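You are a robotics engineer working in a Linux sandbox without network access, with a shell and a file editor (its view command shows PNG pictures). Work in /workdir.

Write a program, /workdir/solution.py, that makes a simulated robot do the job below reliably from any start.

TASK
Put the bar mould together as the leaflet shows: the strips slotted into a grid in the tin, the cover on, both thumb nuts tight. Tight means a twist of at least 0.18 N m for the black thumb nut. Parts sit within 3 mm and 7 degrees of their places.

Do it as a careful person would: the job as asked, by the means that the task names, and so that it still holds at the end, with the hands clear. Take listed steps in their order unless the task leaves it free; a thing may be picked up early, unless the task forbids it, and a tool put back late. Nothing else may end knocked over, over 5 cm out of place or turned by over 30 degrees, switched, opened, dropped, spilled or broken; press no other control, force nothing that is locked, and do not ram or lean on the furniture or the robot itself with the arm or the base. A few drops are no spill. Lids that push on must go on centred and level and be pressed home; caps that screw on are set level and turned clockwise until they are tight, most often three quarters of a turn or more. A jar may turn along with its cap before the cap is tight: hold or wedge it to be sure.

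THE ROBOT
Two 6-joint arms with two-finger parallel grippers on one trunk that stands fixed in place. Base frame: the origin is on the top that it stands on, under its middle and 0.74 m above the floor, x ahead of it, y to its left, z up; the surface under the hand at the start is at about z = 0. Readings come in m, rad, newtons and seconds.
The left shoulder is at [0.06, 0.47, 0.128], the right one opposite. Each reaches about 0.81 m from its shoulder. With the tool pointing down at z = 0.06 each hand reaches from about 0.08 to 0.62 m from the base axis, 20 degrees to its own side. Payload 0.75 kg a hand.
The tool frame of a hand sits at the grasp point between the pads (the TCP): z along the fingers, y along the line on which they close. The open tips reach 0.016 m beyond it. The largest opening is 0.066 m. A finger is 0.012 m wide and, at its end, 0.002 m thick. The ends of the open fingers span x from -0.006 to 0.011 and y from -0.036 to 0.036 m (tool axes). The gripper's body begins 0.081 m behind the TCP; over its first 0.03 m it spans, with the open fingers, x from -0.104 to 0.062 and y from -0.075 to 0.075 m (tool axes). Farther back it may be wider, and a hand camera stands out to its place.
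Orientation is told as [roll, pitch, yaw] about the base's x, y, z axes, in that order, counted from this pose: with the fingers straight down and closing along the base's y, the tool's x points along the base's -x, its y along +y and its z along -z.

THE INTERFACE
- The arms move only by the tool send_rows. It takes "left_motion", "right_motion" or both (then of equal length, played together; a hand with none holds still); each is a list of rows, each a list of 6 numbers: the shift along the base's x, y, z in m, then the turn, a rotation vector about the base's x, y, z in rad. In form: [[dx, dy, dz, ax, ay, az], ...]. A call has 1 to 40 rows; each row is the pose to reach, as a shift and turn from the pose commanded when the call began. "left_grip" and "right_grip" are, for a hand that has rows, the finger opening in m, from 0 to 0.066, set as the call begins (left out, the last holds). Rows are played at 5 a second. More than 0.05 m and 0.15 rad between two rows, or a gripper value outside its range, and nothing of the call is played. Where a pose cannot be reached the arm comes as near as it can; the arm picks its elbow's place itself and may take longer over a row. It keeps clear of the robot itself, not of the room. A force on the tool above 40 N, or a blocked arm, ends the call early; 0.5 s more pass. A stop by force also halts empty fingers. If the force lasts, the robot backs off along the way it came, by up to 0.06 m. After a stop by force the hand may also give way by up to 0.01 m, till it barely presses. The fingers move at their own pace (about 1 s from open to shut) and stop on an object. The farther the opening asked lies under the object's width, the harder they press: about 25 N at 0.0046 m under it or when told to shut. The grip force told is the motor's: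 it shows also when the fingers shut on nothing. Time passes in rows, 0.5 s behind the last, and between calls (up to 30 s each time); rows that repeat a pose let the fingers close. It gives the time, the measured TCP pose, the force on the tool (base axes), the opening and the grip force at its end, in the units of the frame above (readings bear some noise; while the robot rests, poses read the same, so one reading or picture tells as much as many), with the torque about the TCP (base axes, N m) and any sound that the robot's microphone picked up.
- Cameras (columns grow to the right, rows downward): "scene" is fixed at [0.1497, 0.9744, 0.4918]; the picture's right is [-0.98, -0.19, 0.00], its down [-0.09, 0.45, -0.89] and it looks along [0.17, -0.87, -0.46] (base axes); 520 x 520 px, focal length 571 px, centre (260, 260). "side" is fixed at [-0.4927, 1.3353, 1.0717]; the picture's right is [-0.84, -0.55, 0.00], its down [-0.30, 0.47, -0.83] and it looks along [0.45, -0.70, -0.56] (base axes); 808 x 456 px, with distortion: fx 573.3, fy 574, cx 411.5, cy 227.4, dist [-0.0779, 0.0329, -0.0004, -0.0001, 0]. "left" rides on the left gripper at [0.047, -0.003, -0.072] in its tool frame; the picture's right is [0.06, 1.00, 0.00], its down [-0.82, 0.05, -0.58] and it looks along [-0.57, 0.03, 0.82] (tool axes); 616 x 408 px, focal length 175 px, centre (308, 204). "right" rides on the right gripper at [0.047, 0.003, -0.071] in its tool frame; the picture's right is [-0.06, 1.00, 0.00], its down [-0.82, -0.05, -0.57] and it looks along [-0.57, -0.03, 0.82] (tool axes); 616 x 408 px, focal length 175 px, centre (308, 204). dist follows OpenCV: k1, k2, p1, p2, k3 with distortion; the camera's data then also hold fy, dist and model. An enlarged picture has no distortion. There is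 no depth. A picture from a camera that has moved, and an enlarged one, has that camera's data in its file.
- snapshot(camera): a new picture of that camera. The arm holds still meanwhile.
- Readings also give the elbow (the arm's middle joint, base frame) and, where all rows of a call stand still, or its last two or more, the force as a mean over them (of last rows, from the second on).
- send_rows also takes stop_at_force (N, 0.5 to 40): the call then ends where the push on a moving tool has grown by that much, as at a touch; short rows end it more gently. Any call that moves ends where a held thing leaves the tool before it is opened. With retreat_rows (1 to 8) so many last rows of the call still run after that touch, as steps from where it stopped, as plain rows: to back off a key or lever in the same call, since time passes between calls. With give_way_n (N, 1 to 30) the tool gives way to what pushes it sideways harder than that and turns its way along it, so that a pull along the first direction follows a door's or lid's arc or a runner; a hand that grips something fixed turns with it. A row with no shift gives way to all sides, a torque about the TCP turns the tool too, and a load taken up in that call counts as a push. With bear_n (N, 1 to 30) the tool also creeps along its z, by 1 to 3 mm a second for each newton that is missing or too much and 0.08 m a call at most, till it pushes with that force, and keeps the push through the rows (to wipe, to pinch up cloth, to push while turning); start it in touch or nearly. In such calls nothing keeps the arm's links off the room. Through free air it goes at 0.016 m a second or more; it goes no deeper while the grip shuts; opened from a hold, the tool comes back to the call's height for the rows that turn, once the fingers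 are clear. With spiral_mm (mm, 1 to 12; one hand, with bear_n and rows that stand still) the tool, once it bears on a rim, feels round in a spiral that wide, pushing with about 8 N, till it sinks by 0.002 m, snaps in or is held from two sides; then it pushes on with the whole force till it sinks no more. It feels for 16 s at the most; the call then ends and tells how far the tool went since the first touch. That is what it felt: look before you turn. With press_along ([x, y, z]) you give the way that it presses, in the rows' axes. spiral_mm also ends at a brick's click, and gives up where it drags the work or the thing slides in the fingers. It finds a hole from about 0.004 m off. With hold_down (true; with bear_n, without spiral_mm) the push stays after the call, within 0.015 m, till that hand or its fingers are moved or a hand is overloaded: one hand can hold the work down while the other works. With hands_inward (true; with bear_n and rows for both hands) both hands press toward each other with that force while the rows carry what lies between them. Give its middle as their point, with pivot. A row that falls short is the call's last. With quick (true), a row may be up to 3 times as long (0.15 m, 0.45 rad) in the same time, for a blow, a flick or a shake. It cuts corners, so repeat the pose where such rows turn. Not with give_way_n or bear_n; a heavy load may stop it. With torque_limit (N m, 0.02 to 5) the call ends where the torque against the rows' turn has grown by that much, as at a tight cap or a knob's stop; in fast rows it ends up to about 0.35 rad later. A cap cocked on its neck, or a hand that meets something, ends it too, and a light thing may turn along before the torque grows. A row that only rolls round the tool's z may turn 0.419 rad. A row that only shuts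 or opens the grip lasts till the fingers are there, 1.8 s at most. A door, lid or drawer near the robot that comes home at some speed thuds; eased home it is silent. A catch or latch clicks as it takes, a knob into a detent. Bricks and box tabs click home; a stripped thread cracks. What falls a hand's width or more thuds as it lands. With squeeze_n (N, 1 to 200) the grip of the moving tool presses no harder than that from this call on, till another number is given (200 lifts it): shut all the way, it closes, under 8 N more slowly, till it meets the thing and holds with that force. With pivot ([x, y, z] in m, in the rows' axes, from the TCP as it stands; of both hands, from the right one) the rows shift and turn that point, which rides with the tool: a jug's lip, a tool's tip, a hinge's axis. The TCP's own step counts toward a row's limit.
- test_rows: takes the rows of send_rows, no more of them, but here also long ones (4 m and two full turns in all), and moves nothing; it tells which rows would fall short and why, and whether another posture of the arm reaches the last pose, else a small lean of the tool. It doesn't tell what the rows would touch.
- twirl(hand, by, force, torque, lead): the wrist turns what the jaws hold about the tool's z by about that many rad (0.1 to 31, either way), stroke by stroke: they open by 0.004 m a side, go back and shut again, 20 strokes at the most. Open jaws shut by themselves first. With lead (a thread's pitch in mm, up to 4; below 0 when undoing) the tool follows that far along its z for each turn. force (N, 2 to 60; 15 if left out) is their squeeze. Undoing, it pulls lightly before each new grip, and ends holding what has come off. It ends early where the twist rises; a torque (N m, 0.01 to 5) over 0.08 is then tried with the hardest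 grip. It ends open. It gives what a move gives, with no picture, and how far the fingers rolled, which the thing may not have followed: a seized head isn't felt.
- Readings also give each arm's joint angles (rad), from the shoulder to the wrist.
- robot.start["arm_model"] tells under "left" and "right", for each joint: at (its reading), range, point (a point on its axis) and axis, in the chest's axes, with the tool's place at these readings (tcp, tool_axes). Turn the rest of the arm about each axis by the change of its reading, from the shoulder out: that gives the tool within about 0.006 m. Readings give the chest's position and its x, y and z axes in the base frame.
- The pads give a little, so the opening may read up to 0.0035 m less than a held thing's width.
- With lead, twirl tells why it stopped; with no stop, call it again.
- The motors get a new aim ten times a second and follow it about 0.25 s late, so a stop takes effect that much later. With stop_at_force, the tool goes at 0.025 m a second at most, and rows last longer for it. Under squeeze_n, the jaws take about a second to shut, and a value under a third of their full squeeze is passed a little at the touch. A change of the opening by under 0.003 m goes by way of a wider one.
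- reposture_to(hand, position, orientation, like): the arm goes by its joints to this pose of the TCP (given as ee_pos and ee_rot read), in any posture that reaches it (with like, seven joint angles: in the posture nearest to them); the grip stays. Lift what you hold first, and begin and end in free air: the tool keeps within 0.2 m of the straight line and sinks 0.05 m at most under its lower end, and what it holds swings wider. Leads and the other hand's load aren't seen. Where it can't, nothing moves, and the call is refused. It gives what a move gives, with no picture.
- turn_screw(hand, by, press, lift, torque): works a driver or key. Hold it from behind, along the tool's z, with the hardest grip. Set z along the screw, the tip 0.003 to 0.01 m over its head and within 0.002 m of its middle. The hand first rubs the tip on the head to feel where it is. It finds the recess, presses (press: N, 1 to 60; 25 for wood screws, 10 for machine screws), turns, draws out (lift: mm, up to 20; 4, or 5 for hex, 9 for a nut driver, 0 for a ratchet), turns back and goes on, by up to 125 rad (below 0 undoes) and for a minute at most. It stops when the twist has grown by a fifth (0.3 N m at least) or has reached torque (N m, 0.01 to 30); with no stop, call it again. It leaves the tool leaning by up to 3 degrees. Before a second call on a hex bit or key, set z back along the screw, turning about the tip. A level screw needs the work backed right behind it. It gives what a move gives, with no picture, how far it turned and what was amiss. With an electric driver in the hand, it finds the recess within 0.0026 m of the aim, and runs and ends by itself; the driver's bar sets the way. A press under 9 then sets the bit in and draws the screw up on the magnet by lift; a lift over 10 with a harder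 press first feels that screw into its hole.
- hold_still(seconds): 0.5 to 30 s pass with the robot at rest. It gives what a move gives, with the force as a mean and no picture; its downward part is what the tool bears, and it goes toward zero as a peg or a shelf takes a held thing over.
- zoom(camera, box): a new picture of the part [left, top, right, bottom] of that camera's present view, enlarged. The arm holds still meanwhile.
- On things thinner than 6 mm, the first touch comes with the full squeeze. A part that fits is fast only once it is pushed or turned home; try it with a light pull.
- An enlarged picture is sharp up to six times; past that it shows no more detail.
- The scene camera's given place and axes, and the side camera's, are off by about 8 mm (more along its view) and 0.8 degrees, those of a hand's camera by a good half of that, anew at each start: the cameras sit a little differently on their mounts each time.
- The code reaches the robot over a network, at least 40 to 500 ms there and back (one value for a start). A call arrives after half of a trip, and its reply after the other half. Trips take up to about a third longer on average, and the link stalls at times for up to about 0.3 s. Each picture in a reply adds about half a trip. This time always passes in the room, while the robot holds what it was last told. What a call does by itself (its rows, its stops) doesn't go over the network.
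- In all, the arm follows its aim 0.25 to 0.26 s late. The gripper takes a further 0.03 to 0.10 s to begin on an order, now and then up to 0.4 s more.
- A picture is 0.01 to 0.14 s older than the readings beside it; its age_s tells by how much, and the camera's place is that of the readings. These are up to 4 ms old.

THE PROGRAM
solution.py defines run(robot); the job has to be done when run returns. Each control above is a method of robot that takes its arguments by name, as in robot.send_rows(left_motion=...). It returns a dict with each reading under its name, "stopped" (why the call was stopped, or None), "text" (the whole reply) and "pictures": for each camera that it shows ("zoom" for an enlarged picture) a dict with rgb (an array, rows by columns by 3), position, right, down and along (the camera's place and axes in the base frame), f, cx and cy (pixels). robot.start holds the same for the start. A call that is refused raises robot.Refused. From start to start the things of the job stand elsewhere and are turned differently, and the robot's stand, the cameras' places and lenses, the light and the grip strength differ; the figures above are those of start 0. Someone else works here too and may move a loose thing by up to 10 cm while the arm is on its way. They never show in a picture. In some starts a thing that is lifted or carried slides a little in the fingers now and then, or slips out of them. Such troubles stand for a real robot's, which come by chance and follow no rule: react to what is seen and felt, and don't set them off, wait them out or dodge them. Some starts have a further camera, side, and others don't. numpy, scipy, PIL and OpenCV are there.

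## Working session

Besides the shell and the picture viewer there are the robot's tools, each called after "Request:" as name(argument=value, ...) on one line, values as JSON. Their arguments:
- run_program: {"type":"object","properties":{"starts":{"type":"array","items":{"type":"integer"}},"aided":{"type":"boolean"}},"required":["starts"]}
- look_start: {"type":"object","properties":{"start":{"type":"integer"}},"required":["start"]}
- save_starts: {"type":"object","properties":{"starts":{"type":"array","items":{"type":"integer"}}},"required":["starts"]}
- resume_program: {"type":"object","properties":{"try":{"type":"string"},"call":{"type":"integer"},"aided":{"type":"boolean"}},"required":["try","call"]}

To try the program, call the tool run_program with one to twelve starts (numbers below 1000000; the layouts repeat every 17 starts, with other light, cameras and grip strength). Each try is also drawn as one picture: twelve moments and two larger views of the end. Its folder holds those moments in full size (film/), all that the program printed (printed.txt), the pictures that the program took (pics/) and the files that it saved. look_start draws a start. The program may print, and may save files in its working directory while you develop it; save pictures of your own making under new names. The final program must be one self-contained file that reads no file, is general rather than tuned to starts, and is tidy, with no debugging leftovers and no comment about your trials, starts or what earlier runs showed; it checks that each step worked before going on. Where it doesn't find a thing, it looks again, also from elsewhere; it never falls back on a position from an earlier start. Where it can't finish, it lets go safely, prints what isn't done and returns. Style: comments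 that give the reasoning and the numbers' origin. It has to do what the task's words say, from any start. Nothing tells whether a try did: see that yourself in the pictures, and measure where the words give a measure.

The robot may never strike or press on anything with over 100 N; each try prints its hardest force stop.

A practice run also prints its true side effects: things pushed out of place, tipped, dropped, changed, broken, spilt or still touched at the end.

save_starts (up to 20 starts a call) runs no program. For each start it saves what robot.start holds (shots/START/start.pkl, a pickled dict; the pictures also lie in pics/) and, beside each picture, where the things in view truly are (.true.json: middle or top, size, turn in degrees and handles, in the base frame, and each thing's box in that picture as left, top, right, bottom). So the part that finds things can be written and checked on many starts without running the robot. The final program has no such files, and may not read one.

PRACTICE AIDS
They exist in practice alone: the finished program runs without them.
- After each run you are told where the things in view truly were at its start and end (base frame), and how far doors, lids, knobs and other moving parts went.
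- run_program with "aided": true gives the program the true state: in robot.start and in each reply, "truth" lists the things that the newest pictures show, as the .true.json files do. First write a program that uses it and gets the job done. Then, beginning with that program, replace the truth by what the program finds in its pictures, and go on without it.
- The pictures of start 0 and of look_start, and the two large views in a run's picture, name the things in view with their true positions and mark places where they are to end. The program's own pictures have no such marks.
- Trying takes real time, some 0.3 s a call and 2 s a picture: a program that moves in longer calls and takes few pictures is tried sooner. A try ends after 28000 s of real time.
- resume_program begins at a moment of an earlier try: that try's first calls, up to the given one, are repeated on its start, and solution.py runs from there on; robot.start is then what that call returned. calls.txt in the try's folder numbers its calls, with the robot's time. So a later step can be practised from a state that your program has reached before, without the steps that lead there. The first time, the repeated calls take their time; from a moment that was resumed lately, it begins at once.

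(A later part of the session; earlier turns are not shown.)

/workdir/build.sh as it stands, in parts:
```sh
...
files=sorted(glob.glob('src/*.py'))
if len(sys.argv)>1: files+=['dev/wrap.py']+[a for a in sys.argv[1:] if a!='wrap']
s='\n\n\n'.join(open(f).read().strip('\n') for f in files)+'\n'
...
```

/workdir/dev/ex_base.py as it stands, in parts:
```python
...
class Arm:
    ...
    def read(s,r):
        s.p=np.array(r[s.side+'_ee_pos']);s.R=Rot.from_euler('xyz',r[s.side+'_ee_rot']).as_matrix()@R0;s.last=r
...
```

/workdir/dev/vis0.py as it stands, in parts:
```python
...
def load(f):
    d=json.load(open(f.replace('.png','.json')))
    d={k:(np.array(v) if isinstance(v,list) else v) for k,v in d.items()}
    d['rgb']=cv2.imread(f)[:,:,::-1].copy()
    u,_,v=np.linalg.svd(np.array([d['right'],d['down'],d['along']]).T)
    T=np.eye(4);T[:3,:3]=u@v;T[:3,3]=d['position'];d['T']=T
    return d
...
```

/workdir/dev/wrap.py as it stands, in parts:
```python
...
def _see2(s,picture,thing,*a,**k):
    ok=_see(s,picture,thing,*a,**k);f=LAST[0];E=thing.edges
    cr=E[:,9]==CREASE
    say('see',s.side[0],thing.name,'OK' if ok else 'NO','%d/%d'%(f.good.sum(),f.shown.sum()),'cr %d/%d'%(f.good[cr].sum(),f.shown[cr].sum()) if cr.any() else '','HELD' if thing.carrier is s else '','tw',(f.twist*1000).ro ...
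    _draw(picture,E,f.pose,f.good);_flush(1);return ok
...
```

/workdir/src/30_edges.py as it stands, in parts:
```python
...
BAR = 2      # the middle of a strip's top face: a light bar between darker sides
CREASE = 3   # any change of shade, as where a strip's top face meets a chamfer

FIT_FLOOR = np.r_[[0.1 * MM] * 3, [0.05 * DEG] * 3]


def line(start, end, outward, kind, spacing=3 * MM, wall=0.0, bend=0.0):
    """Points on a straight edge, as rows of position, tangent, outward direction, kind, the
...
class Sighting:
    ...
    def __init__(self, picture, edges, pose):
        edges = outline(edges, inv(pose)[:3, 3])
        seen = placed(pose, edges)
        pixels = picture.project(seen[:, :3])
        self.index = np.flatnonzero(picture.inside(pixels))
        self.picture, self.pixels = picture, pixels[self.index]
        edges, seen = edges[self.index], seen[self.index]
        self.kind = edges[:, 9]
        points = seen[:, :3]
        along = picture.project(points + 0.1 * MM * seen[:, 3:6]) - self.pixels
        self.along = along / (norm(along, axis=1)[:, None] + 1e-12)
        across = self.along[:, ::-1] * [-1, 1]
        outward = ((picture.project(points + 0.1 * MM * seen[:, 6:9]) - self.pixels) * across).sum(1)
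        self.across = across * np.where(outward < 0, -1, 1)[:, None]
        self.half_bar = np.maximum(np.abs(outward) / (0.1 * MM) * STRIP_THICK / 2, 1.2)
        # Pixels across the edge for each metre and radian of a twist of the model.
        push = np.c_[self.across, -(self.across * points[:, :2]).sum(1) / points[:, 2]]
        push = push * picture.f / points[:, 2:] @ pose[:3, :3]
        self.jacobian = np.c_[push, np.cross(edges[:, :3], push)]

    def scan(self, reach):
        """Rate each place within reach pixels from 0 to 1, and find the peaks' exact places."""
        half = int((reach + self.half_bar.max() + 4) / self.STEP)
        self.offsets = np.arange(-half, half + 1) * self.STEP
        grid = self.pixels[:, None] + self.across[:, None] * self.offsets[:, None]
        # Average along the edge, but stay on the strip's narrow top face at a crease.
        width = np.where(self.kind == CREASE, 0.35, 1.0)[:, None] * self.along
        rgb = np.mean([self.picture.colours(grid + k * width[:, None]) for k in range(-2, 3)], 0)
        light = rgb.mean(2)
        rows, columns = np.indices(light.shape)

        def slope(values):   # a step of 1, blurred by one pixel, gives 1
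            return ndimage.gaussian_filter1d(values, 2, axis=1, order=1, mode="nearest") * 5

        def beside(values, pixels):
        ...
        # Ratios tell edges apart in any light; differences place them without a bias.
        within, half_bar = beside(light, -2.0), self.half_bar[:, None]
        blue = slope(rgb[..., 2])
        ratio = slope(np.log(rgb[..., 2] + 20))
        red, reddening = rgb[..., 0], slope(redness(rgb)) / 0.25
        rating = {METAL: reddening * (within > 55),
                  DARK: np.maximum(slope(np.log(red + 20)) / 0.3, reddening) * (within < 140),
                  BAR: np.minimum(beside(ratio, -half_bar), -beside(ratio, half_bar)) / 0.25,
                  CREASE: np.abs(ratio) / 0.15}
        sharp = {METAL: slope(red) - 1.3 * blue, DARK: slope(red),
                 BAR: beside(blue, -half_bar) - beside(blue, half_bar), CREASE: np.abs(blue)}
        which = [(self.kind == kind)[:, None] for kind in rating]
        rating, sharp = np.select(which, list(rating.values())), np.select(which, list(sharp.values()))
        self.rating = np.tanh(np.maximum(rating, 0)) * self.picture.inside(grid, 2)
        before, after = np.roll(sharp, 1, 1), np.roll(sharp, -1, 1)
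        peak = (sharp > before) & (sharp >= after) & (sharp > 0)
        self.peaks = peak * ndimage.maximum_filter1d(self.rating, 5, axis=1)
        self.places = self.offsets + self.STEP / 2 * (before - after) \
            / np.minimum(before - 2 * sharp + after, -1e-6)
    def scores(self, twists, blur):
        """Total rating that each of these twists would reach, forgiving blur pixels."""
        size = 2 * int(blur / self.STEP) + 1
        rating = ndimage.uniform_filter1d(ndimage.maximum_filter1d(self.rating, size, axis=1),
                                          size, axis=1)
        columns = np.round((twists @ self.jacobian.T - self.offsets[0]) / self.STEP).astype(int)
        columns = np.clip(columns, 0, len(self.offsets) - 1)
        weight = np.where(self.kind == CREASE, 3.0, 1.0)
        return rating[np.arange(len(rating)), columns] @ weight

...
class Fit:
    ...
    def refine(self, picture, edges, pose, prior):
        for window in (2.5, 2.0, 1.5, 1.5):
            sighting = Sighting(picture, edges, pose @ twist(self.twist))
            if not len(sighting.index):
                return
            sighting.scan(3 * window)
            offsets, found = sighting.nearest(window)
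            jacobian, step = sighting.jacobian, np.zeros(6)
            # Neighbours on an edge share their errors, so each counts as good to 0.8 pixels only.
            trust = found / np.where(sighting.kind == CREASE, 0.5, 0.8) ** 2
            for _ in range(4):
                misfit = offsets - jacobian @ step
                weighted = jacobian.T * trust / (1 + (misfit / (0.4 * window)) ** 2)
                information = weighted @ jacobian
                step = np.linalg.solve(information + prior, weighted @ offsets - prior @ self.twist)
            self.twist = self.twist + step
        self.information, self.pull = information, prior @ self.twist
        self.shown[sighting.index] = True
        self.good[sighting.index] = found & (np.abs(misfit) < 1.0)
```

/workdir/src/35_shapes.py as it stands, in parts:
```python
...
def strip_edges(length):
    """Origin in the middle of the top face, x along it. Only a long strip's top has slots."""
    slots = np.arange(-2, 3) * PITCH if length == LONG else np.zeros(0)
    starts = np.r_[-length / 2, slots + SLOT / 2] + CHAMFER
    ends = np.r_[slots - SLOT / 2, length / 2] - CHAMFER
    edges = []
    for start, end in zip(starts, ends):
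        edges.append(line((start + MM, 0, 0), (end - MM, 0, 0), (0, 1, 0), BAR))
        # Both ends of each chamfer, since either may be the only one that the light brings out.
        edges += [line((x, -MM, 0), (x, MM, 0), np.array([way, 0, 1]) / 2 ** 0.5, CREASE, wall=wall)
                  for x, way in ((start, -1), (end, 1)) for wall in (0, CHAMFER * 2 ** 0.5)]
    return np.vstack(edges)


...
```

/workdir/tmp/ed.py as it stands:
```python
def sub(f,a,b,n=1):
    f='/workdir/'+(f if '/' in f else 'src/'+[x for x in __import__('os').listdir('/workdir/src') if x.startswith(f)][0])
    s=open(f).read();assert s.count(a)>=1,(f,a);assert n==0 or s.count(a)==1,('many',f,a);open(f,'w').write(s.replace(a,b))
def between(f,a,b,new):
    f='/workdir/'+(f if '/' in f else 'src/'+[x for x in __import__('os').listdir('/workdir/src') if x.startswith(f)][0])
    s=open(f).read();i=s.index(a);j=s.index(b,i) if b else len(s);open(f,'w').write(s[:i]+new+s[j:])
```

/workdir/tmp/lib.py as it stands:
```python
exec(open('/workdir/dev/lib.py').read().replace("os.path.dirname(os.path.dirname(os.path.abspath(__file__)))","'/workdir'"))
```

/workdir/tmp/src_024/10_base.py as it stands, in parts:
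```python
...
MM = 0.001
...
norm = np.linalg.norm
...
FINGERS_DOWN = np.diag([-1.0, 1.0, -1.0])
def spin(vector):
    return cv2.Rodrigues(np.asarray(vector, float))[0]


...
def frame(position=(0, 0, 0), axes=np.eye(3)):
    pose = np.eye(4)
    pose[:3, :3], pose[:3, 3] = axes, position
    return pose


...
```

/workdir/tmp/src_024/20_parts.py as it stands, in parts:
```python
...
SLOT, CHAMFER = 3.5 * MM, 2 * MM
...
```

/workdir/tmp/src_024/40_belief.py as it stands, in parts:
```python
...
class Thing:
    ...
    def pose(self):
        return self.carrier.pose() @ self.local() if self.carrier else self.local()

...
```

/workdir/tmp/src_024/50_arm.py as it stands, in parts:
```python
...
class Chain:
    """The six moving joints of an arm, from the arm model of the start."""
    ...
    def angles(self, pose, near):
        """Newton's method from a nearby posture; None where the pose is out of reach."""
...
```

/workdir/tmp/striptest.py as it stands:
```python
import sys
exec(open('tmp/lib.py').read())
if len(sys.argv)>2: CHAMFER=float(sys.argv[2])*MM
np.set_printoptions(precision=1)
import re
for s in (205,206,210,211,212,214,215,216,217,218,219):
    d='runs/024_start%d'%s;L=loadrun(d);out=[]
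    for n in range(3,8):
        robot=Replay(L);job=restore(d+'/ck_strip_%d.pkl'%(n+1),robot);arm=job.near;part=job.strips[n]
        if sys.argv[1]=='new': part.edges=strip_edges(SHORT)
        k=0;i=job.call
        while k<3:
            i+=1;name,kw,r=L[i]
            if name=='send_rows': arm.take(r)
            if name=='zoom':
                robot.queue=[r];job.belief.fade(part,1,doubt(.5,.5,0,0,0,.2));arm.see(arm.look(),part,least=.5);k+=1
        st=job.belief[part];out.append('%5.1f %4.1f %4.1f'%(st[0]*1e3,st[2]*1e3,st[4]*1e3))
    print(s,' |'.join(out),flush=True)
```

View /workdir/tmp/m.png

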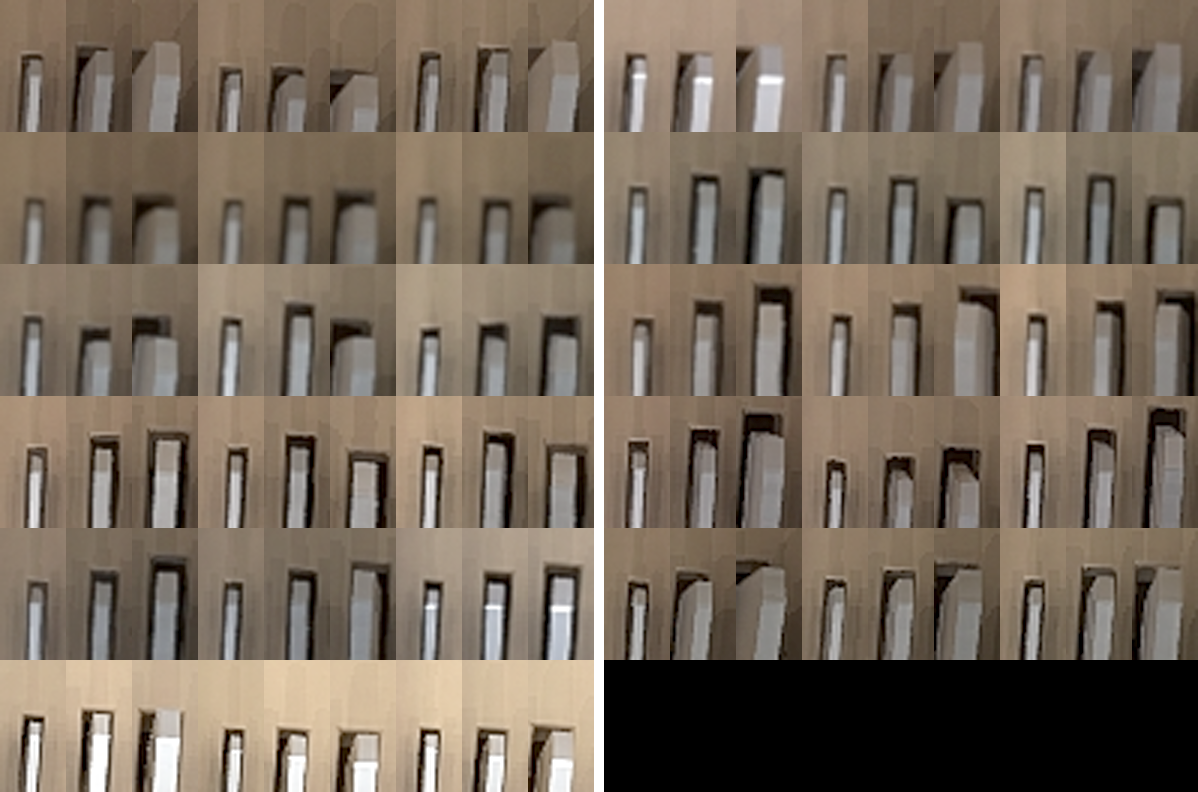

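```bash
cd /workdir && cat > tmp/p.py <<'E'
exec(open('tmp/ed.py').read())
sub('30','''CREASE = 3   # any change of shade, as where a strip's top face meets a chamfer
''','''CREASE = 3   # any change of shade, as where a strip's top face meets a chamfer
END = 4      # a chamfer's outer end: grey, then the dark slot or wood
VOTES = np.array([1, 1, 1, 1.5, 4])     # a strip has few ends, and a crease often does not show
''')
sub('30',"self.kind = edges[:, 9]","self.kind = edges[:, 9].astype(int)")
sub('30',"width = np.where(self.kind == CREASE, 0.35, 1.0)","width = np.where(self.kind >= CREASE, 0.35, 1.0)")
sub('30',"CREASE: np.abs(ratio) / 0.15}","CREASE: np.abs(ratio) / 0.15, END: -ratio / 0.2}")
sub('30',"CREASE: np.abs(blue)}","CREASE: np.abs(blue),\n                 END: -blue}")
sub('30','''        weight = np.where(self.kind == CREASE, 3.0, 1.0)
        return rating[np.arange(len(rating)), columns] @ weight''','''        return rating[np.arange(len(rating)), columns] @ VOTES[self.kind]''')
sub('30',"trust = found / np.where(sighting.kind == CREASE, 0.5, 0.8) ** 2","trust = found * VOTES[sighting.kind] / 0.8 ** 2")
sub('35','''        edges += [line((x, -MM, 0), (x, MM, 0), np.array([way, 0, 1]) / 2 ** 0.5, CREASE, wall=wall)
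                  for x, way in ((start, -1), (end, 1)) for wall in (0, CHAMFER * 2 ** 0.5)]
''','''        edges += [line((x, -MM, 0), (x, MM, 0), np.array([way, 0, 1]) / 2 ** 0.5, kind, wall=wall)
                  for x, way in ((start, -1), (end, 1))
                  for kind, wall in ((CREASE, 0), (END, CHAMFER * 2 ** 0.5))]
''')
sub('dev/wrap.py',"cr=E[:,9]==CREASE","cr=E[:,9]>=CREASE")
E
python3 tmp/p.py; python3 tmp/striptest.py new
```

```text
205  -0.8 -0.3 -0.4 | -0.6 -0.2 -0.2 | -0.8 -0.3 -0.4 | -0.8 -0.3 -0.5 | -0.8 -0.3 -0.5
206  -0.9 -0.2 -1.0 | -0.9 -0.4 -1.2 | -0.9 -0.3 -1.0 | -1.1 -0.6 -2.3 | -1.2 -0.8 -2.5
210  -0.6 -0.1 -0.7 | -0.5 -0.4 -1.3 | -1.1 -0.3 -1.3 | -0.7 -0.3 -1.4 | -1.0 -0.5 -1.9
211  -0.1 -0.1 -0.7 | -0.1  0.1 -0.2 |  0.0  0.0 -0.2 | -0.1  0.1 -0.2 | -0.4  0.3  0.2
212  -0.8 -0.3 -1.1 | -0.6 -0.2 -0.9 | -0.7 -0.2 -0.6 |  0.4 -0.3  0.5 |  0.2 -0.2  0.3
214   0.5 -0.3  0.5 |  0.4 -0.4  0.6 |  0.6 -0.2  0.1 |  0.6 -0.3  0.5 |  0.5 -0.3  0.3
215   0.6 -0.3  1.0 | -0.7 -0.0  0.3 | -0.7  0.0  0.4 | -0.6  0.1  0.5 | -0.5  0.1  0.3
216  -0.5 -0.0 -0.5 | -0.5 -0.2 -1.0 | -0.6 -0.1 -0.8 | -0.4 -0.3 -0.9 | -0.5 -0.3 -1.0
217  -0.5 -0.0 -0.5 | -0.4 -0.0 -0.5 | -0.3 -0.2 -0.9 | -0.1  0.0 -0.2 | -0.2 -0.2 -1.0
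218  -1.0 -0.0 -0.3 | -0.7 -0.0 -0.4 | -0.1 -0.1 -0.4 | -0.5 -0.5 -1.6 | -0.2 -0.4 -1.5
219   0.1  0.0 -0.2 |  0.1 -0.1 -0.0 |  0.3  0.2  0.4 |  0.4  0.1  0.0 |  0.2  0.3  0.8
```

```bash
cd /workdir && W=220 ./t 024 210 'CHECKPOINT tighten_thumb_nut_2' 'recover' | sed -E 's/tw .*st /st /' | head -50; W=220 ./t 024 216 'CHECKPOINT tighten_thumb_nut_2' 'recover' | sed -E 's/tw .*st /st /'| head -40
```

```text
#602 CHECKPOINT tighten_thumb_nut_2
#602 >>> tighten nut 2 clock 1007.8
#603 go l [358.5 253.64 125.] off [0.02 -0.51 1.72 -2.7 -6.14 -3.06] F [0.3, 0.0, -6.2] w 0.0415
#604 go l [361.6 24.67 120.2] off [0.44 0.7 4.51 -10.75 3.6 -7.58] F [-9.5, 14.5, -4.1] w 0.0415
#605 see l the cover OK 160/172 st [1. -0.1 0.8 -0.9 -1.4 -4.] TRUE-B [5. -3.3 0.2] yaw 0.0 tilt 0/0.2
#605 see l nut 2 OK 47/52 st [0.2 0. 0.7 3.9 5.1 0.] TRUE-B [4.6 -3.6 0.1] yaw -8.2 tilt 0/0.4
#606 go l [361.33 24.52 70.4] off [0.15 -0.46 0.69 -4.88 3.75 -7.91] F [-0.3, -0.5, 4.1] w 0.0415
#607 roll (2.8, 0.3) {} False q6 2.80 w 0.0415 T [0.1, -0.03, -0.03] moved [-1.22 -0.41 -7.] [61.0, -128.0]
#608 see l the cover OK 57/59 st [1.1 0. 0.8 -0.8 -1.3 -3.4] TRUE-B [5.3 -3.6 0.2] yaw 0.0 tilt 0/0.2
#608 see l nut 2 OK 40/52 st [0.1 -0. 0.2 3. 5.4 0.] TRUE-B [4.9 -3.7 0.6] yaw -8.2 tilt 0/0.4
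#609 go l [361.1 24.63 69.85] off [0.35 -0.6 1.11 1.37 2.41 3.36] F [4.0, -5.4, -3.3] w 0.0415
#610 grip l 0 w 0.0262 13.5
#611 roll (-2.8, 0.3, 0.0008912676813146139) {'torque_limit': 0.22} False q6 -2.79 w 0.0262 T [0.29, 0.06, 0.02] moved [-0.01 -3.41 7.06] [61.0, -90.0]
#612 grip l 0.042 w 0.0423 0.1
#613 roll (2.8, 0.3) {} False q6 2.80 w 0.0423 T [0.19, 0.05, -0.03] moved [0.13 2.39 -1.96] [61.0, -90.0]
#614 see l the cover OK 61/68 st [1. 0. 0.8 -0.8 -1.4 -3.6] TRUE-B [5.1 -3.7 0.2] yaw 0.1 tilt 0/0.2
#614 see l nut 2 NO 0/52 st [0.1 -0. 0.2 3. 5.4 0.] TRUE-B [66.8 -13.8 -45.4] yaw 29.9 tilt 47/0.4
#614 TROUBLE nut 2 is not on its stud
#480 CHECKPOINT tighten_thumb_nut_2
#480 >>> tighten nut 2 clock 781.4
#481 go l [366.23 252.93 125.] off [-0.18 0.55 1.42 -0.38 0.04 2.31] F [0.2, -1.1, -4.3] w 0.0421
#482 go l [367.16 24.72 119.12] off [-1.08 -0.24 3.25 -4.17 -7.73 -4.27] F [-8.4, 12.5, -4.0] w 0.0421
#483 see l the cover OK 167/179 st [-0.8 -0.2 0.9 2.9 1.9 0.1] TRUE-B [-1.5 -2.6 -0.3] yaw 0.0 tilt 0/0.2
#483 see l nut 2 OK 51/52 st [0. 0.3 0.4 -3.6 1.9 -0.] TRUE-B [-1.3 -2.6 0.1] yaw 35.0 tilt 0/0.3
#484 go l [367.35 24.57 70.35] off [-0.73 -1.69 1.14 -1.55 -3.43 -1.95] F [0.2, -1.0, 4.0] w 0.0421
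#485 roll (2.8, 0.3) {} False q6 2.79 w 0.0421 T [-0.04, -0.04, -0.01] moved [0.73 0.64 -5.19] [-19.0, -145.0]
#486 see l the cover OK 58/58 st [-0.8 -0.2 0.9 2.9 1.9 -0.1] TRUE-B [-1.5 -3. -0.3] yaw 0.0 tilt 0/0.2
#486 see l nut 2 OK 46/52 st [0.1 0.2 0.2 -3.8 0.3 -0.] TRUE-B [-1.2 -2.8 0.3] yaw 35.0 tilt 0/0.3
#487 go l [367.2 24.76 70.18] off [0.28 1.1 -2.36 6.4 2.5 7.42] F [0.2, 0.2, -5.3] w 0.0421
#488 go l [367.2 24.76 70.18] off [0.45 0.85 -0.92 4.75 1.37 0.07] F [1.6, -3.6, -4.5] w 0.0421
#489 grip l 0 w 0.0254 13.8
#490 roll (-2.8, 0.3, 0.0008912676813146139) {'torque_limit': 0.22} False q6 -2.79 w 0.0254 T [0.26, 0.1, -0.04] moved [1.87 -3.06 7.85] [-19.0, -105.0]
#491 grip l 0.042 w 0.0417 0.1
#492 roll (2.8, 0.3) {} False q6 2.79 w 0.0417 T [0.06, 0.07, 0.04] moved [-0.16 1.52 6.08] [-19.0, -19.0]
#493 see l the cover OK 80/80 st [-0.7 -0.2 1. 2.7 2.1 -0.1] TRUE-B [-0.3 -3. -0.3] yaw 0.0 tilt 0/0.2
#493 see l nut 2 NO 0/52 st [0.1 0.2 0.2 -3.8 0.4 -0.] TRUE-B [72.9 -36.9 -49.7] yaw -19.0 tilt 0/0.3
#493 TROUBLE nut 2 is not on its stud
```

```bash
cd /workdir && for s in 211 212 217; do echo $s; W=200 ./t 024 $s 'CHECKPOINT tighten_thumb_nut_2' '' 'roll|go l|grip|nut 2' | sed -E 's/tw .*st /st /; s/0.00089[0-9]*/sink/; s/\{.torque_limit.: 0.22\}/TL/; s/\{\}//' | cut -c1-130; done | head -150
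```

```text
211
#491 >>> tighten nut 2 clock 916.8
#492 go l [371.15 249.11 125.] off [-0.18 0.18 1.28 -4.42 -5.93 -5.97] F [1.4, -1.0, -5.7] w 0.0417
#493 go l [374.07 20.57 119.56] off [-0.39 -1.07 4.51 -1.96 -5.36 -6.58] F [-8.4, 12.9, -3.0] w 0.0417
#494 see l nut 2 OK 47/52 st [0.2 -0.1 1.1 0.2 1.6 0.] TRUE-B [-7.4 1.3 0.1] yaw -14.4 tilt 0/0.1
#495 go l [373.43 20.69 70.38] off [-0.15 -0.87 4.09 -7.98 -6.83 0.06] F [0.0, -1.7, 3.4] w 0.0417
#496 roll (2.8, 0.3)  False q6 2.79 w 0.0417 T [0.25, 0.1, 0.01] moved [-0.41 -0.2 -2.09] [-104.0, 28.0]
#497 see l nut 2 OK 43/52 st [0.2 -0.1 1.3 -2.2 2.1 0.] TRUE-B [-7.2 1.2 -0.1] yaw -14.4 tilt 0/0.2
#498 go l [373.27 20.85 70.57] off [0.53 1.41 -1. 1.11 -0.17 9.17] F [1.8, -3.4, 2.5] w 0.0417
#499 grip l 0 w 0.0258 12.3
#500 roll (-2.8, 0.3, sink) TL False q6 -2.79 w 0.0258 T [-0.29, -0.1, -0.02] moved [-1.59 -0.62 -1.06] [-64.0, 28.0]
#501 grip l 0.042 w 0.0421 0.0
#502 roll (2.8, 0.3)  False q6 2.79 w 0.0421 T [0.2, 0.16, 0.01] moved [0.76 1.05 -1.14] [-64.0, 28.0]
#503 see l nut 2 OK 40/52 st [0.2 -0.1 0.7 -2.5 3. 0.] TRUE-B [-6.8 1.2 0.5] yaw 25.5 tilt 0/0.2
#504 go l [373.81 20.79 70.03] off [0.29 -0.29 2.5 -3.58 0.33 4.48] F [-2.8, 3.9, 1.1] w 0.0421
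#505 go l [373.81 20.79 70.03] off [0.25 0.36 -2.11 -2.67 -1.48 1.63] F [3.2, -3.7, 2.5] w 0.0421
#506 go l [373.81 20.79 70.03] off [0.08 0.57 -2.21 -1.84 -0.91 0.06] F [-4.9, 9.1, -2.0] w 0.0421
#507 grip l 0 w 0.0261 15.6
#508 roll (-2.8, 0.3, sink) TL False q6 -2.79 w 0.0261 T [0.0, 0.09, -0.01] moved [-0.41 -0.26 -1.2] [-25.0, 28.0]
#509 grip l 0.042 w 0.0423 0.1
#510 roll (2.8, 0.3)  False q6 2.79 w 0.0423 T [0.02, 0.0, 0.01] moved [0.35 -0.36 -0.52] [-25.0, 28.0]
#511 see l nut 2 OK 43/52 st [0.2 -0.1 0. -3.7 3.3 0.] TRUE-B [-7.6 1.5 0.2] yaw 64.6 tilt 0/0.3
#512 grip l 0 w 0.0265 12.8
#513 roll (-2.8, 0.3, sink) TL False q6 -2.79 w 0.0263 T [0.04, -0.07, 0.01] moved [-0.15 -0.83 -1.17] [15.0, 28.0]
#514 grip l 0.042 w 0.042 0.0
#515 roll (2.8, 0.3)  False q6 2.79 w 0.042 T [-0.21, -0.15, -0.03] moved [0.85 0.05 0.47] [15.0, 28.0]
#516 see l nut 2 OK 39/52 st [0.2 -0.1 -0.7 -3.3 4.2 -0.] TRUE-B [-7.1 0.8 -0.1] yaw -75.5 tilt 0/0.3
#517 grip l 0 w 0.0264 11.9
#518 roll (-2.8, 0.3, sink) TL False q6 -2.79 w 0.026 T [-0.28, -0.18, -0.01] moved [-0.26 -1.05 -0.68] [55.0, 28.0]
#519 grip l 0.042 w 0.0421 0.1
#520 roll (2.8, 0.3)  False q6 2.79 w 0.0421 T [0.1, 0.14, 0.0] moved [0.07 -0.13 -0.76] [55.0, 28.0]
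#521 see l nut 2 OK 43/52 st [0.2 -0.1 -1.8 -3.1 4.3 -0.] TRUE-B [-7.1 1. -0.] yaw -35.5 tilt 0/0.3
#522 grip l 0 w 0.0255 15.6
#523 roll (-2.8, 0.3, sink) TL False q6 -2.79 w 0.0251 T [-0.21, -0.28, -0.01] moved [-1.07 -0.24 -2.29] [103.0, 28.0]
#524 grip l 0.042 w 0.042 0.0
#525 roll (2.8, 0.3)  False q6 2.80 w 0.042 T [0.17, 0.14, -0.01] moved [0.46 -0.53 1.37] [103.0, 28.0]
#526 see l nut 2 OK 41/52 st [0.2 -0.1 -2.4 -2.8 4.3 -0.] TRUE-B [-7.7 1.1 -0.4] yaw 12.5 tilt 0/0.3
#527 grip l 0 w 0.025 33.3
#528 roll (0.09999999999999964, 0.07) TL False q6 0.11 w 0.025 T [0.07, 0.41, 0.12] moved [0.13 -0.51 -0.38] [-51.0, 28.0]
#529 grip l 0.042 w 0.0417 0.1
#530 roll (2.8, 0.3)  False q6 2.78 w 0.0417 T [0.03, 0.04, -0.13] moved [4.02 6.09 -4.3] [-52.0, 28.0]
#531 see l nut 2 OK 36/48 st [0.1 -0.1 -3.2 -2.2 4.8 -0.] TRUE-B [-7. 0.6 0.4] yaw 37.5 tilt 0/0.3
#532 go l [374.02 19.39 66.14] off [-4.76 -4.75 2.63 -12.65 -5.72 7.47] F [0.3, 0.0, 0.8] w 0.0417
#533 go l [374.02 19.39 66.14] off [-1.28 -1.6 3.26 -8.19 -0.8 -0.84] F [-4.0, 7.3, -0.1] w 0.0417
#534 go l [374.02 19.39 66.14] off [-0.34 -0.72 1.63 -3.86 -3.12 0.3] F [-3.9, 3.7, 2.8] w 0.0417
#535 grip l 0 w 0.0254 32.9
#536 roll (0.09999999999999964, 0.07) TL False q6 0.11 w 0.025 T [0.17, 0.34, 0.1] moved [-0.01 0.06 -0.76] [159.0, 28.0]
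#537 grip l 0.042 w 0.0419 0.0
#538 roll (2.8, 0.3)  False q6 2.80 w 0.0419 T [0.25, 0.17, 0.03] moved [-0.03 -0.16 -3.18] [159.0, 28.0]
#539 see l nut 2 OK 34/52 st [0.1 -0.1 -3.6 -2.3 5.4 -0.] TRUE-B [-6.8 0.8 -0.2] yaw 68.5 tilt 0/0.3
#540 go l [373.87 19.15 65.72] off [-0.59 0.33 4.13 -9.49 -5.08 3.15] F [-7.9, 11.8, -1.0] w 0.0419
#541 go l [373.87 19.15 65.72] off [-0.29 -0.16 0.69 -2.28 -1.31 2.19] F [-8.2, 12.6, -2.3] w 0.0419
#542 grip l 0 w 0.0259 32.9
#543 roll (0.09999999999999964, 0.07) TL False q6 0.12 w 0.0259 T [-0.04, 0.24, 0.09] moved [0.15 -1.07 -0.93] [6.0, 28.0]
#544 grip l 0.042 w 0.0417 0.0
#545 roll (2.8, 0.3)  False q6 2.79 w 0.0417 T [0.03, -0.03, 0.02] moved [-0.56 0.29 -0.34] [6.0, 28.0]
#546 see l nut 2 OK 38/52 st [0.1 -0.1 -4.1 -1.9 6.4 -0.] TRUE-B [-7.1 1. 0.3] yaw -84.5 tilt 0/0.3
#547 go l [374.11 19. 65.17] off [-1.04 0.18 2.28 -1.77 -2.8 3.45] F [-2.7, 4.3, 1.0] w 0.0417
#548 go l [374.11 19. 65.17] off [-0.21 0.96 1.67 -1.95 -1.24 -0.28] F [-4.8, 8.0, 0.4] w 0.0417
#549 go l [374.11 19. 65.17] off [0.21 -0.5 -0.9 -1.8 0.82 0.09] F [-8.0, 13.1, -1.8] w 0.0417
#550 grip l 0 w 0.0258 33.2
#551 roll (0.09999999999999964, 0.07) TL True q6 0.53 w 0.0258 T [-0.12, 0.04, -0.17] moved [-0.34 1.25 -0.64] [-124.0, 28.0]
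#552 roll ((0.47841777098906796), 0.03)  False q6 0.53 w 0.0258 T [-0.3, -0.04, 0.24] moved [0. 0. 0.] [-124.0, 28.0]
#553 roll ((0.47841777098906796), 0.03)  False q6 0.49 w 0.0258 T [0.17, 0.24, 0.36] moved [-0.25 0.07 0.23] [-126.0, 28.0]
#554 grip l 0.042 w 0.0418 0.0
#555 go l [373.51 20.18 93.03] off [-1.04 1.83 -4.25 6.85 3.52 -39.8] F [2.0, -1.3, -3.8] w 0.0418
#556 see l nut 2 OK 42/52 st [0.2 -0.1 -4.7 -1.4 5.9 -0.] TRUE-B [-7.2 1.1 -0.1] yaw -36.4 tilt 0/0.3
#557 go l [372.29 22.02 125.] off [1.11 -0.92 4.18 -2.14 -3.27 -0.42] F [-3.4, 6.3, -5.0] w 0.0418
#558 go l [300. 423.18 250.] off [-0.72 -1.31 3.82 -4.41 -11.08 -5.84] F [5.8, -2.0, 1.5] w 0.0418
212
#513 >>> tighten nut 2 clock 831.7
#514 go l [367.39 298.18 125.] off [-0.23 -0.13 0.01 -0.15 0.1 -0.07] F [0.9, 0.5, -5.5] w 0.0417
#515 go l [369.09 69.02 119.55] off [-1.5 -1.29 0.58 -3.04 0.31 -8.89] F [-8.0, 10.3, -2.6] w 0.0417
#516 see l nut 2 OK 47/52 st [0. -0.2 0.6 1.5 -1.6 -0.] TRUE-B [-2.3 1.2 0.5] yaw -52.5 tilt 0/0.2
#517 go l [368.32 68.76 70.03] off [-0.27 -0.46 2.14 0.42 -0.41 2.55] F [1.3, -1.4, 4.4] w 0.0417
#518 roll (2.8, 0.3)  False q6 2.79 w 0.0417 T [0.07, 0.11, 0.03] moved [-0.11 1.18 -4.47] [57.0, 127.0]
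#519 see l nut 2 OK 46/52 st [0. -0.2 1.2 2.9 -1.5 0.] TRUE-B [-2.1 1.2 -0.1] yaw -52.4 tilt 0/0.2
#520 go l [368.07 68.76 70.64] off [-0.05 0.73 -2.94 3.25 3.4 8.62] F [0.6, -0.3, -4.6] w 0.0417
#521 go l [368.07 68.76 70.64] off [0.48 -1.48 2.18 -0.11 1.12 -0.02] F [-0.6, 1.6, -5.3] w 0.0417
#522 go l [368.07 68.76 70.64] off [1.19 -2.27 1.9 -5.11 -2.43 0.5] F [9.1, -10.9, 0.2] w 0.0417
#523 grip l 0 w 0.026 12.3
#524 roll (-2.8, 0.3, sink) TL False q6 -2.79 w 0.0259 T [0.23, 0.12, 0.04] moved [0.72 2.17 -0.47] [57.0, 167.0]
#525 grip l 0.042 w 0.0419 0.0
#526 roll (2.8, 0.3)  False q6 2.80 w 0.0419 T [0.15, 0.2, 0.0] moved [-2.22 -0.6 0.93] [57.0, 167.0]
#527 see l nut 2 OK 39/52 st [0. -0.1 -0.1 3.6 0.1 0.] TRUE-B [-1.6 1.5 1.1] yaw -12.4 tilt 0/0.2
#528 go l [367.64 69.45 69.37] off [0.49 0.43 -1.45 -3.49 -2.05 1.38] F [6.3, -8.5, 0.2] w 0.0419
#529 grip l 0 w 0.0264 16.2
#530 roll (-2.8, 0.3, sink) TL False q6 -2.79 w 0.0263 T [-0.01, 0.12, 0.04] moved [-0.17 -0.39 0.71] [58.0, -153.0]
#531 grip l 0.042 w 0.0421 0.0
#532 roll (2.8, 0.3)  False q6 2.80 w 0.0421 T [0.15, 0.2, 0.03] moved [0.25 0.38 0.16] [58.0, -153.0]
#533 see l nut 2 OK 42/52 st [0. -0.1 -0.5 4.5 -1.2 0.] TRUE-B [-1.4 1.6 0.6] yaw 27.5 tilt 0/0.3
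#534 grip l 0 w 0.0262 12.2
#535 roll (-2.8, 0.3, sink) TL False q6 -2.79 w 0.026 T [0.08, 0.2, 0.01] moved [-0.71 -0.12 -0.91] [58.0, -112.0]
#536 grip l 0.042 w 0.0423 0.1
#537 roll (2.8, 0.3)  False q6 2.80 w 0.0423 T [0.04, 0.1, 0.03] moved [0.77 0.46 0.14] [58.0, -113.0]
#538 see l nut 2 OK 45/52 st [0. -0.1 -0.6 6.2 -1.9 0.] TRUE-B [-2.4 1.8 -0.4] yaw 67.5 tilt 0/0.4
#539 grip l 0 w 0.0258 16.1
#540 roll (-2.8, 0.3, sink) TL False q6 -2.79 w 0.0253 T [0.22, 0.21, 0.01] moved [-1.29 -0.41 -0.3] [57.0, -70.0]
#541 grip l 0.042 w 0.0424 0.1
#542 roll (2.8, 0.3)  False q6 2.79 w 0.0424 T [0.21, 0.07, -0.02] moved [1.52 0.95 0.88] [57.0, -70.0]
#543 see l nut 2 OK 42/52 st [0. -0.1 -1.4 6.4 -2.4 0.] TRUE-B [-1.9 1.7 -0.5] yaw -69.4 tilt 0/0.4
#544 go l [367.88 69.27 68.05] off [0.11 -0.77 -1.98 -2.66 -3.64 8.98] F [-7.5, 9.8, -1.4] w 0.0424
#545 go l [367.88 69.27 68.05] off [-0.81 0.51 -1.55 3.8 1.58 0.52] F [-4.6, 7.0, -2.3] w 0.0424
#546 go l [367.88 69.27 68.05] off [-0.37 -1.28 2.33 -1.72 2.24 0.51] F [-3.7, 3.7, -0.5] w 0.0424
#547 grip l 0 w 0.0251 12.9
#548 roll (-2.8, 0.3, sink) TL False q6 -2.79 w 0.0251 T [0.18, 0.23, 0.01] moved [0.7 0.74 -0.86] [57.0, -29.0]
#549 grip l 0.042 w 0.0423 0.1
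#550 roll (2.8, 0.3)  False q6 2.80 w 0.0423 T [0.02, -0.09, -0.04] moved [-0.47 -1.28 0.33] [57.0, -30.0]
#551 see l nut 2 OK 43/52 st [0. -0.1 -2.3 6.8 -1.5 0.] TRUE-B [-1.8 1.7 -0.7] yaw -29.4 tilt 0/0.4
#552 go l [367.74 69.27 67.21] off [-0.94 0.22 -2.83 7.76 7.31 8.94] F [-7.3, 8.8, -0.4] w 0.0423
#553 go l [367.74 69.27 67.21] off [-0.92 0.24 -2.59 8.68 7.66 0.02] F [-0.4, -0.8, -2.5] w 0.0423
#554 go l [367.74 69.27 67.21] off [0.36 -0.09 -2.41 -3.17 -6.51 -1.19] F [9.6, -12.4, -0.4] w 0.0423
#555 grip l 0 w 0.0247 33.4
#556 roll (0.09999999999999964, 0.07) TL False q6 0.10 w 0.0247 T [0.0, 0.18, 0.04] moved [0.47 0.31 -0.15] [58.0, 176.0]
#557 grip l 0.042 w 0.0418 0.2
#558 roll (2.8, 0.3)  False q6 2.79 w 0.0418 T [0.17, 0.03, -0.01] moved [-0.33 -0.23 0.75] [58.0, 175.0]
#559 see l nut 2 OK 42/52 st [0. -0.1 -2.9 7.6 -1. 0.] TRUE-B [-1.4 1.7 -0.] yaw -4.5 tilt 0/0.5
#560 grip l 0 w 0.0255 33.0
#561 roll (0.09999999999999964, 0.07) TL False q6 0.11 w 0.0252 T [-0.04, 0.07, 0.01] moved [-0.31 0.31 0.12] [58.0, 23.0]
#562 grip l 0.042 w 0.042 0.0
#563 roll (2.8, 0.3)  False q6 2.79 w 0.042 T [0.2, 0.08, -0.07] moved [0.4 0.05 0.19] [58.0, 23.0]
#564 see l nut 2 OK 38/52 st [0. -0.1 -3.3 8.5 -1.2 0.] TRUE-B [-1.5 2.7 -0.6] yaw 23.5 tilt 0/0.5
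#565 grip l 0 w 0.026 33.1
#566 roll (0.09999999999999964, 0.07) TL False q6 0.12 w 0.026 T [-0.27, -0.02, 0.06] moved [0.56 -0.36 -0.7] [58.0, -130.0]
#567 grip l 0.042 w 0.0418 0.0
#568 roll (2.8, 0.3)  False q6 2.79 w 0.0418 T [0.25, 0.11, -0.02] moved [0.47 -0.98 -0.51] [58.0, -130.0]
#569 see l nut 2 OK 42/52 st [0. -0.1 -3.8 8.9 -0.5 0.] TRUE-B [-1.8 2.5 -0.2] yaw 50.4 tilt 0/0.5
#570 grip l 0 w 0.0256 33.2
#571 roll (0.09999999999999964, 0.07) TL True q6 0.45 w 0.0255 T [0.17, 0.2, -0.12] moved [-0.51 1.37 -0.74] [58.0, 94.0]
#572 roll ((0.403177692877915), 0.03)  False q6 0.45 w 0.0255 T [0.24, 0.08, 0.29] moved [0. 0. 0.] [58.0, 94.0]
#573 roll ((0.403177692877915), 0.03)  False q6 0.40 w 0.0255 T [0.24, 0.24, 0.29] moved [-0.15 -0.12 0.] [58.0, 91.0]
#574 roll ((0.35496932195062497), 0.03)  False q6 0.36 w 0.0255 T [0.26, 0.24, 0.37] moved [-0.27 0.25 -0.] [58.0, 89.0]
#575 grip l 0.042 w 0.0423 0.0
#576 go l [368.58 69.91 95.41] off [0.04 0.09 -9.13 15.03 11.28 -32.48] F [0.8, -0.6, -5.4] w 0.0423
#577 see l nut 2 OK 42/52 st [0. -0.1 -4.7 8.4 -1.2 0.] TRUE-B [-1.4 2.4 -0.2] yaw 89.3 tilt 0/0.5
#578 go l [368.42 70.1 125.] off [-0.6 0.6 3.81 -1.16 -1.11 -2.09] F [0.3, -0.6, -4.9] w 0.0423
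#579 go l [300. 423. 250.] off [-1.24 0.73 6.99 1.29 -21.02 -8.36] F [5.0, -1.7, 1.1] w 0.0423
217
#532 >>> tighten nut 2 clock 1025.4
#533 go l [364.07 250.73 125.] off [0.82 -0.42 1.7 -1.61 -2.69 1.52] F [1.9, -1.8, -5.2] w 0.0419
#534 go l [366.23 22.54 119.63] off [1.77 -1.3 5.22 -12.52 -9.79 -3.13] F [-9.4, 13.2, -3.8] w 0.0419
#535 see l nut 2 OK 50/52 st [0.2 0.1 0.8 1.2 -1.2 -0.] TRUE-B [-0.5 -0.4 0.2] yaw 31.9 tilt 0/0.1
#536 go l [366.5 22.45 70.3] off [-0.13 0.25 3.11 -6.39 -4.85 1.86] F [0.6, -0.7, 2.9] w 0.0419
#537 roll (2.8, 0.3)  False q6 2.79 w 0.0419 T [0.23, 0.06, -0.02] moved [-1.13 -2.1 -8.83] [117.0, -88.0]
#538 see l nut 2 OK 42/52 st [0.2 0.1 0.9 1.6 1.5 0.] TRUE-B [-0.6 -0.4 0.1] yaw 31.9 tilt 0/0.0
#539 go l [366.65 22.43 70.42] off [0.13 1.35 -1.16 2.68 5.35 9.95] F [1.3, -2.3, -2.5] w 0.0419
#540 grip l 0 w 0.0261 16.3
#541 roll (-2.8, 0.3, sink) TL False q6 -2.79 w 0.0258 T [0.09, -0.01, 0.04] moved [0.84 -0.88 2.18] [117.0, -45.0]
#542 grip l 0.042 w 0.0421 0.0
#543 roll (2.8, 0.3)  False q6 2.79 w 0.0421 T [-0.2, -0.14, -0.02] moved [0.29 0.4 1.18] [117.0, -45.0]
```

```bash
cd /workdir && cat > tmp/a.py <<'E'
exec(open('tmp/lib.py').read())
np.set_printoptions(precision=1)
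for s in (210,216,217,211):
    L=pickle.load(open('runs/024_start%d/log.pkl'%s,'rb'));st=L[0][2]
    ch=Chain(st,'left');R=FINGERS_DOWN.copy();p=np.array(st['left_ee_pos']);q0=ch.zero;n=0;print(s)
    for i,(name,kw,r) in enumerate(L):
        if name!='send_rows' or 'left_motion' not in kw: continue
        row=np.array(kw['left_motion'][-1]);q=np.array(r['left_joint angles'])[ch.moving]
        if norm(row[3:])>2 and norm(row[:3])<.002:
            ax=row[3:]/norm(row[3:]);ax*=np.sign(ax@R[:,2]);n+=1
            qc0=ch.angles(frame(p,R),q0);qc1=ch.angles(frame(p+row[:3],spin(row[3:])@R),q)
            if n<7 or r['stopped']: print(i,'eps',(ax-R[:,2])*1e3,'lead0',(qc0-q0)[:5]*1e3,'lead1',(qc1-q)[:5]*1e3,'moved',(ch.pose(q)-ch.pose(q0))[:3,3]*1e3)
        if r['stopped']: print(i,r['text'][:400].split('\n')[0:2], [l for l in r['text'].split('\n') if 'command' in l]);break
        R=spin(row[3:])@R;p=p+row[:3];q0=q
E
python3 tmp/a.py
```

```text
210
529 eps [ 14.8 -10.5   0.9] lead0 [ 6.3  7.8 -4.2 -2.7 -7.1] lead1 [  0.8 -11.3   1.    0.4 -17.4] moved [-2.1 -0.5 -5.9]
535 eps [ 5.9 -1.7  0.2] lead0 [  0.4   2.9  -3.5  -0.8 -13.3] lead1 [ -1.1   0.9  -1.9   2.6 -10.2] moved [ 0.9 -0.6 -1.2]
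537 eps [ 3.4  2.1 -0.1] lead0 [ -1.1   0.9  -1.9   2.6 -10.2] lead1 [ -2.2  -0.9  -5.8   3.  -11.6] moved [-1.6  0.7 -1.7]
543 eps [ 2.4  0.7 -0. ] lead0 [  5.   -2.1   8.1  -0.5 -13.8] lead1 [ 4.9  2.4  2.8  1.6 -8.5] moved [-0.2  0.5 -0.6]
545 eps [ 4.4 -3.7  0.3] lead0 [  4.9   0.4   2.8   1.6 -13.5] lead1 [  3.7  -0.3  -5.2  -0.  -11.6] moved [-2.4  0.8 -2.4]
551 eps [ 3.8 -1.7  0.2] lead0 [ -2.3   1.8   2.8  -2.1 -12.9] lead1 [ 0.6  2.5  0.5 -0.7 -6.5] moved [ 1.2  0.8 -1.3]
597 eps [ 5.4 -0.8  0.2] lead0 [  4.8   7.7 -11.7   2.1 -12.5] lead1 [  6.9  -0.7  -0.3  -3.2 -21.4] moved [ 1.1 -1.  -0.2]
597 ['clock: 1002.7', 'left_ee_pos: [0.3652, 0.244, 0.0654]'] ['stopped in row 9 (left hand): the torque grew by the amount asked; the commanded pose is now the measured one']
216
424 eps [ 4.4  1.  -0.1] lead0 [ -1.3   4.5   3.3   1.3 -13. ] lead1 [  2.3  -2.5   3.4  -2.5 -15.1] moved [-0.2  1.  -2.6]
428 eps [-7.5  0.4  0.1] lead0 [  3.3  -2.8  -4.1   0.5 -18. ] lead1 [  2.3  -4.2  -3.1  -1.8 -17.9] moved [-0.2 -0.8 -1.1]
430 eps [-5.9  4.6 -0. ] lead0 [  2.3  -4.2  -3.1  -1.8 -17.9] lead1 [ -0.4  -7.1   4.5  -0.9 -17.4] moved [ 1.5 -2.1  0.9]
436 eps [ 3.5 -1.1 -0. ] lead0 [  1.8  -0.   -4.2  -1.3 -13.9] lead1 [  1.    0.6  -4.8  -1.6 -13.4] moved [-0.2 -0.3 -0.8]
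438 eps [-0.1 -1.5  0.1] lead0 [  1.    0.6  -4.8  -1.6 -13.4] lead1 [  0.9  -0.   -2.8  -1.1 -16.7] moved [-0.   0.   0.3]
441 eps [-1.1 -0.1  0. ] lead0 [  0.9  -0.   -2.8  -1.1 -14.7] lead1 [  1.4  -0.2  -2.1  -0.1 -16.5] moved [ 0.1  0.4 -0.8]
474 eps [-9.4  5.8 -0.1] lead0 [  6.9  -8.1  -7.8  -1.6 -11.4] lead1 [ 5.6 -4.4 -7.1 -0.7 -8.4] moved [ 0.7 -0.9  1.7]
474 ['clock: 775.7', 'left_ee_pos: [0.3654, 0.25, 0.0676]'] ['stopped in row 36 (left hand): the torque grew by the amount asked; the commanded pose is now the measured one']
217
479 eps [ 9.7 -2.2  0.2] lead0 [  3.7   7.7   0.9   3.6 -10.6] lead1 [  3.   -7.8   7.1  -2.6 -14.6] moved [-0.4 -1.4 -4.3]
482 eps [-5.3  1.7 -0.2] lead0 [ 1.  -7.8  4.1  2.4 -9.6] lead1 [  2.7  -8.1   5.6   1.3 -14.5] moved [-0.1  0.6 -0.6]
484 eps [-5.6  5.4 -0.2] lead0 [  2.7  -8.1   5.6   0.3 -13.5] lead1 [ -3.9  -6.7   3.5   0.4 -15.4] moved [-2.3 -1.4 -0. ]
489 eps [-3.3  4.2 -0.1] lead0 [ -4.4  -8.    8.6   0.8 -17.3] lead1 [ -4.4  -5.6   5.    1.  -12.8] moved [-0.1  0.1 -0.9]
491 eps [-2.5  3.5 -0. ] lead0 [ -0.4  -5.6   5.   -1.  -12.8] lead1 [ -1.7  -4.5  -0.7   1.3 -14.5] moved [-1.8  1.2 -1.1]
494 eps [-5.9  6.5 -0.1] lead0 [ -3.7  -4.5   1.3   2.3 -14.5] lead1 [ -3.6  -9.6   6.2   0.9 -21.2] moved [-0.1 -0.1 -1.6]
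527 eps [-2.5  4.7 -0.1] lead0 [  1.3  -4.7  -1.1   1.5 -14.4] lead1 [ 2.8 -1.7 -4.8 -3.1 -2. ] moved [ 0.9 -1.   0.2]
527 ['clock: 1019.5', 'left_ee_pos: [0.3668, 0.2493, 0.0652]'] ['stopped in row 34 (left hand): the torque grew by the amount asked; the commanded pose is now the measured one']
211
430 eps [ 5.9 -5.3 -0.1] lead0 [  0.1   7.4  -3.4  -1.9 -11.1] lead1 [ -1.6  -1.6  -4.6   2.9 -11.1] moved [-0.6  0.7 -3.7]
434 eps [0.3 1.2 0.1] lead0 [  0.8   4.6 -10.9   2.  -10.3] lead1 [ -1.    2.7  -7.1   1.6 -15.8] moved [-0.3 -0.6 -0.6]
436 eps [0.3 5.9 0.4] lead0 [ -1.    0.7  -7.1   1.6 -15.8] lead1 [ -1.7   2.8  -8.2   0.6 -11. ] moved [ 0.3 -0.8  0.5]
440 eps [ 8.6 -1.7  0.4] lead0 [-4.3  5.4 -9.5  1.7 -4.8] lead1 [ -2.4   2.4 -10.8   0.3 -13.1] moved [-1.5  1.9 -2.4]
442 eps [-1.   5.8  0.3] lead0 [ -0.4   2.4  -8.8   0.3 -13.1] lead1 [ -0.5   1.2  -6.6   2.2 -10.8] moved [ 1.1 -0.5  0.2]
445 eps [3.  3.7 0.4] lead0 [ -1.5   1.2  -7.6   0.2 -10.8] lead1 [ -1.1   0.9  -5.8   1.1 -14.4] moved [ 0.2  0.4 -0.5]
486 eps [-4.2  7.6  0.3] lead0 [  0.2  -2.1 -17.3   0.5  -8.6] lead1 [  3.6   1.1 -14.9  -7.2  -1.8] moved [ 1.8 -1.5  1.7]
486 ['clock: 911.2', 'left_ee_pos: [0.3712, 0.2516, 0.0664]'] ['stopped in row 37 (left hand): the torque grew by the amount asked; the commanded pose is now the measured one']
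```

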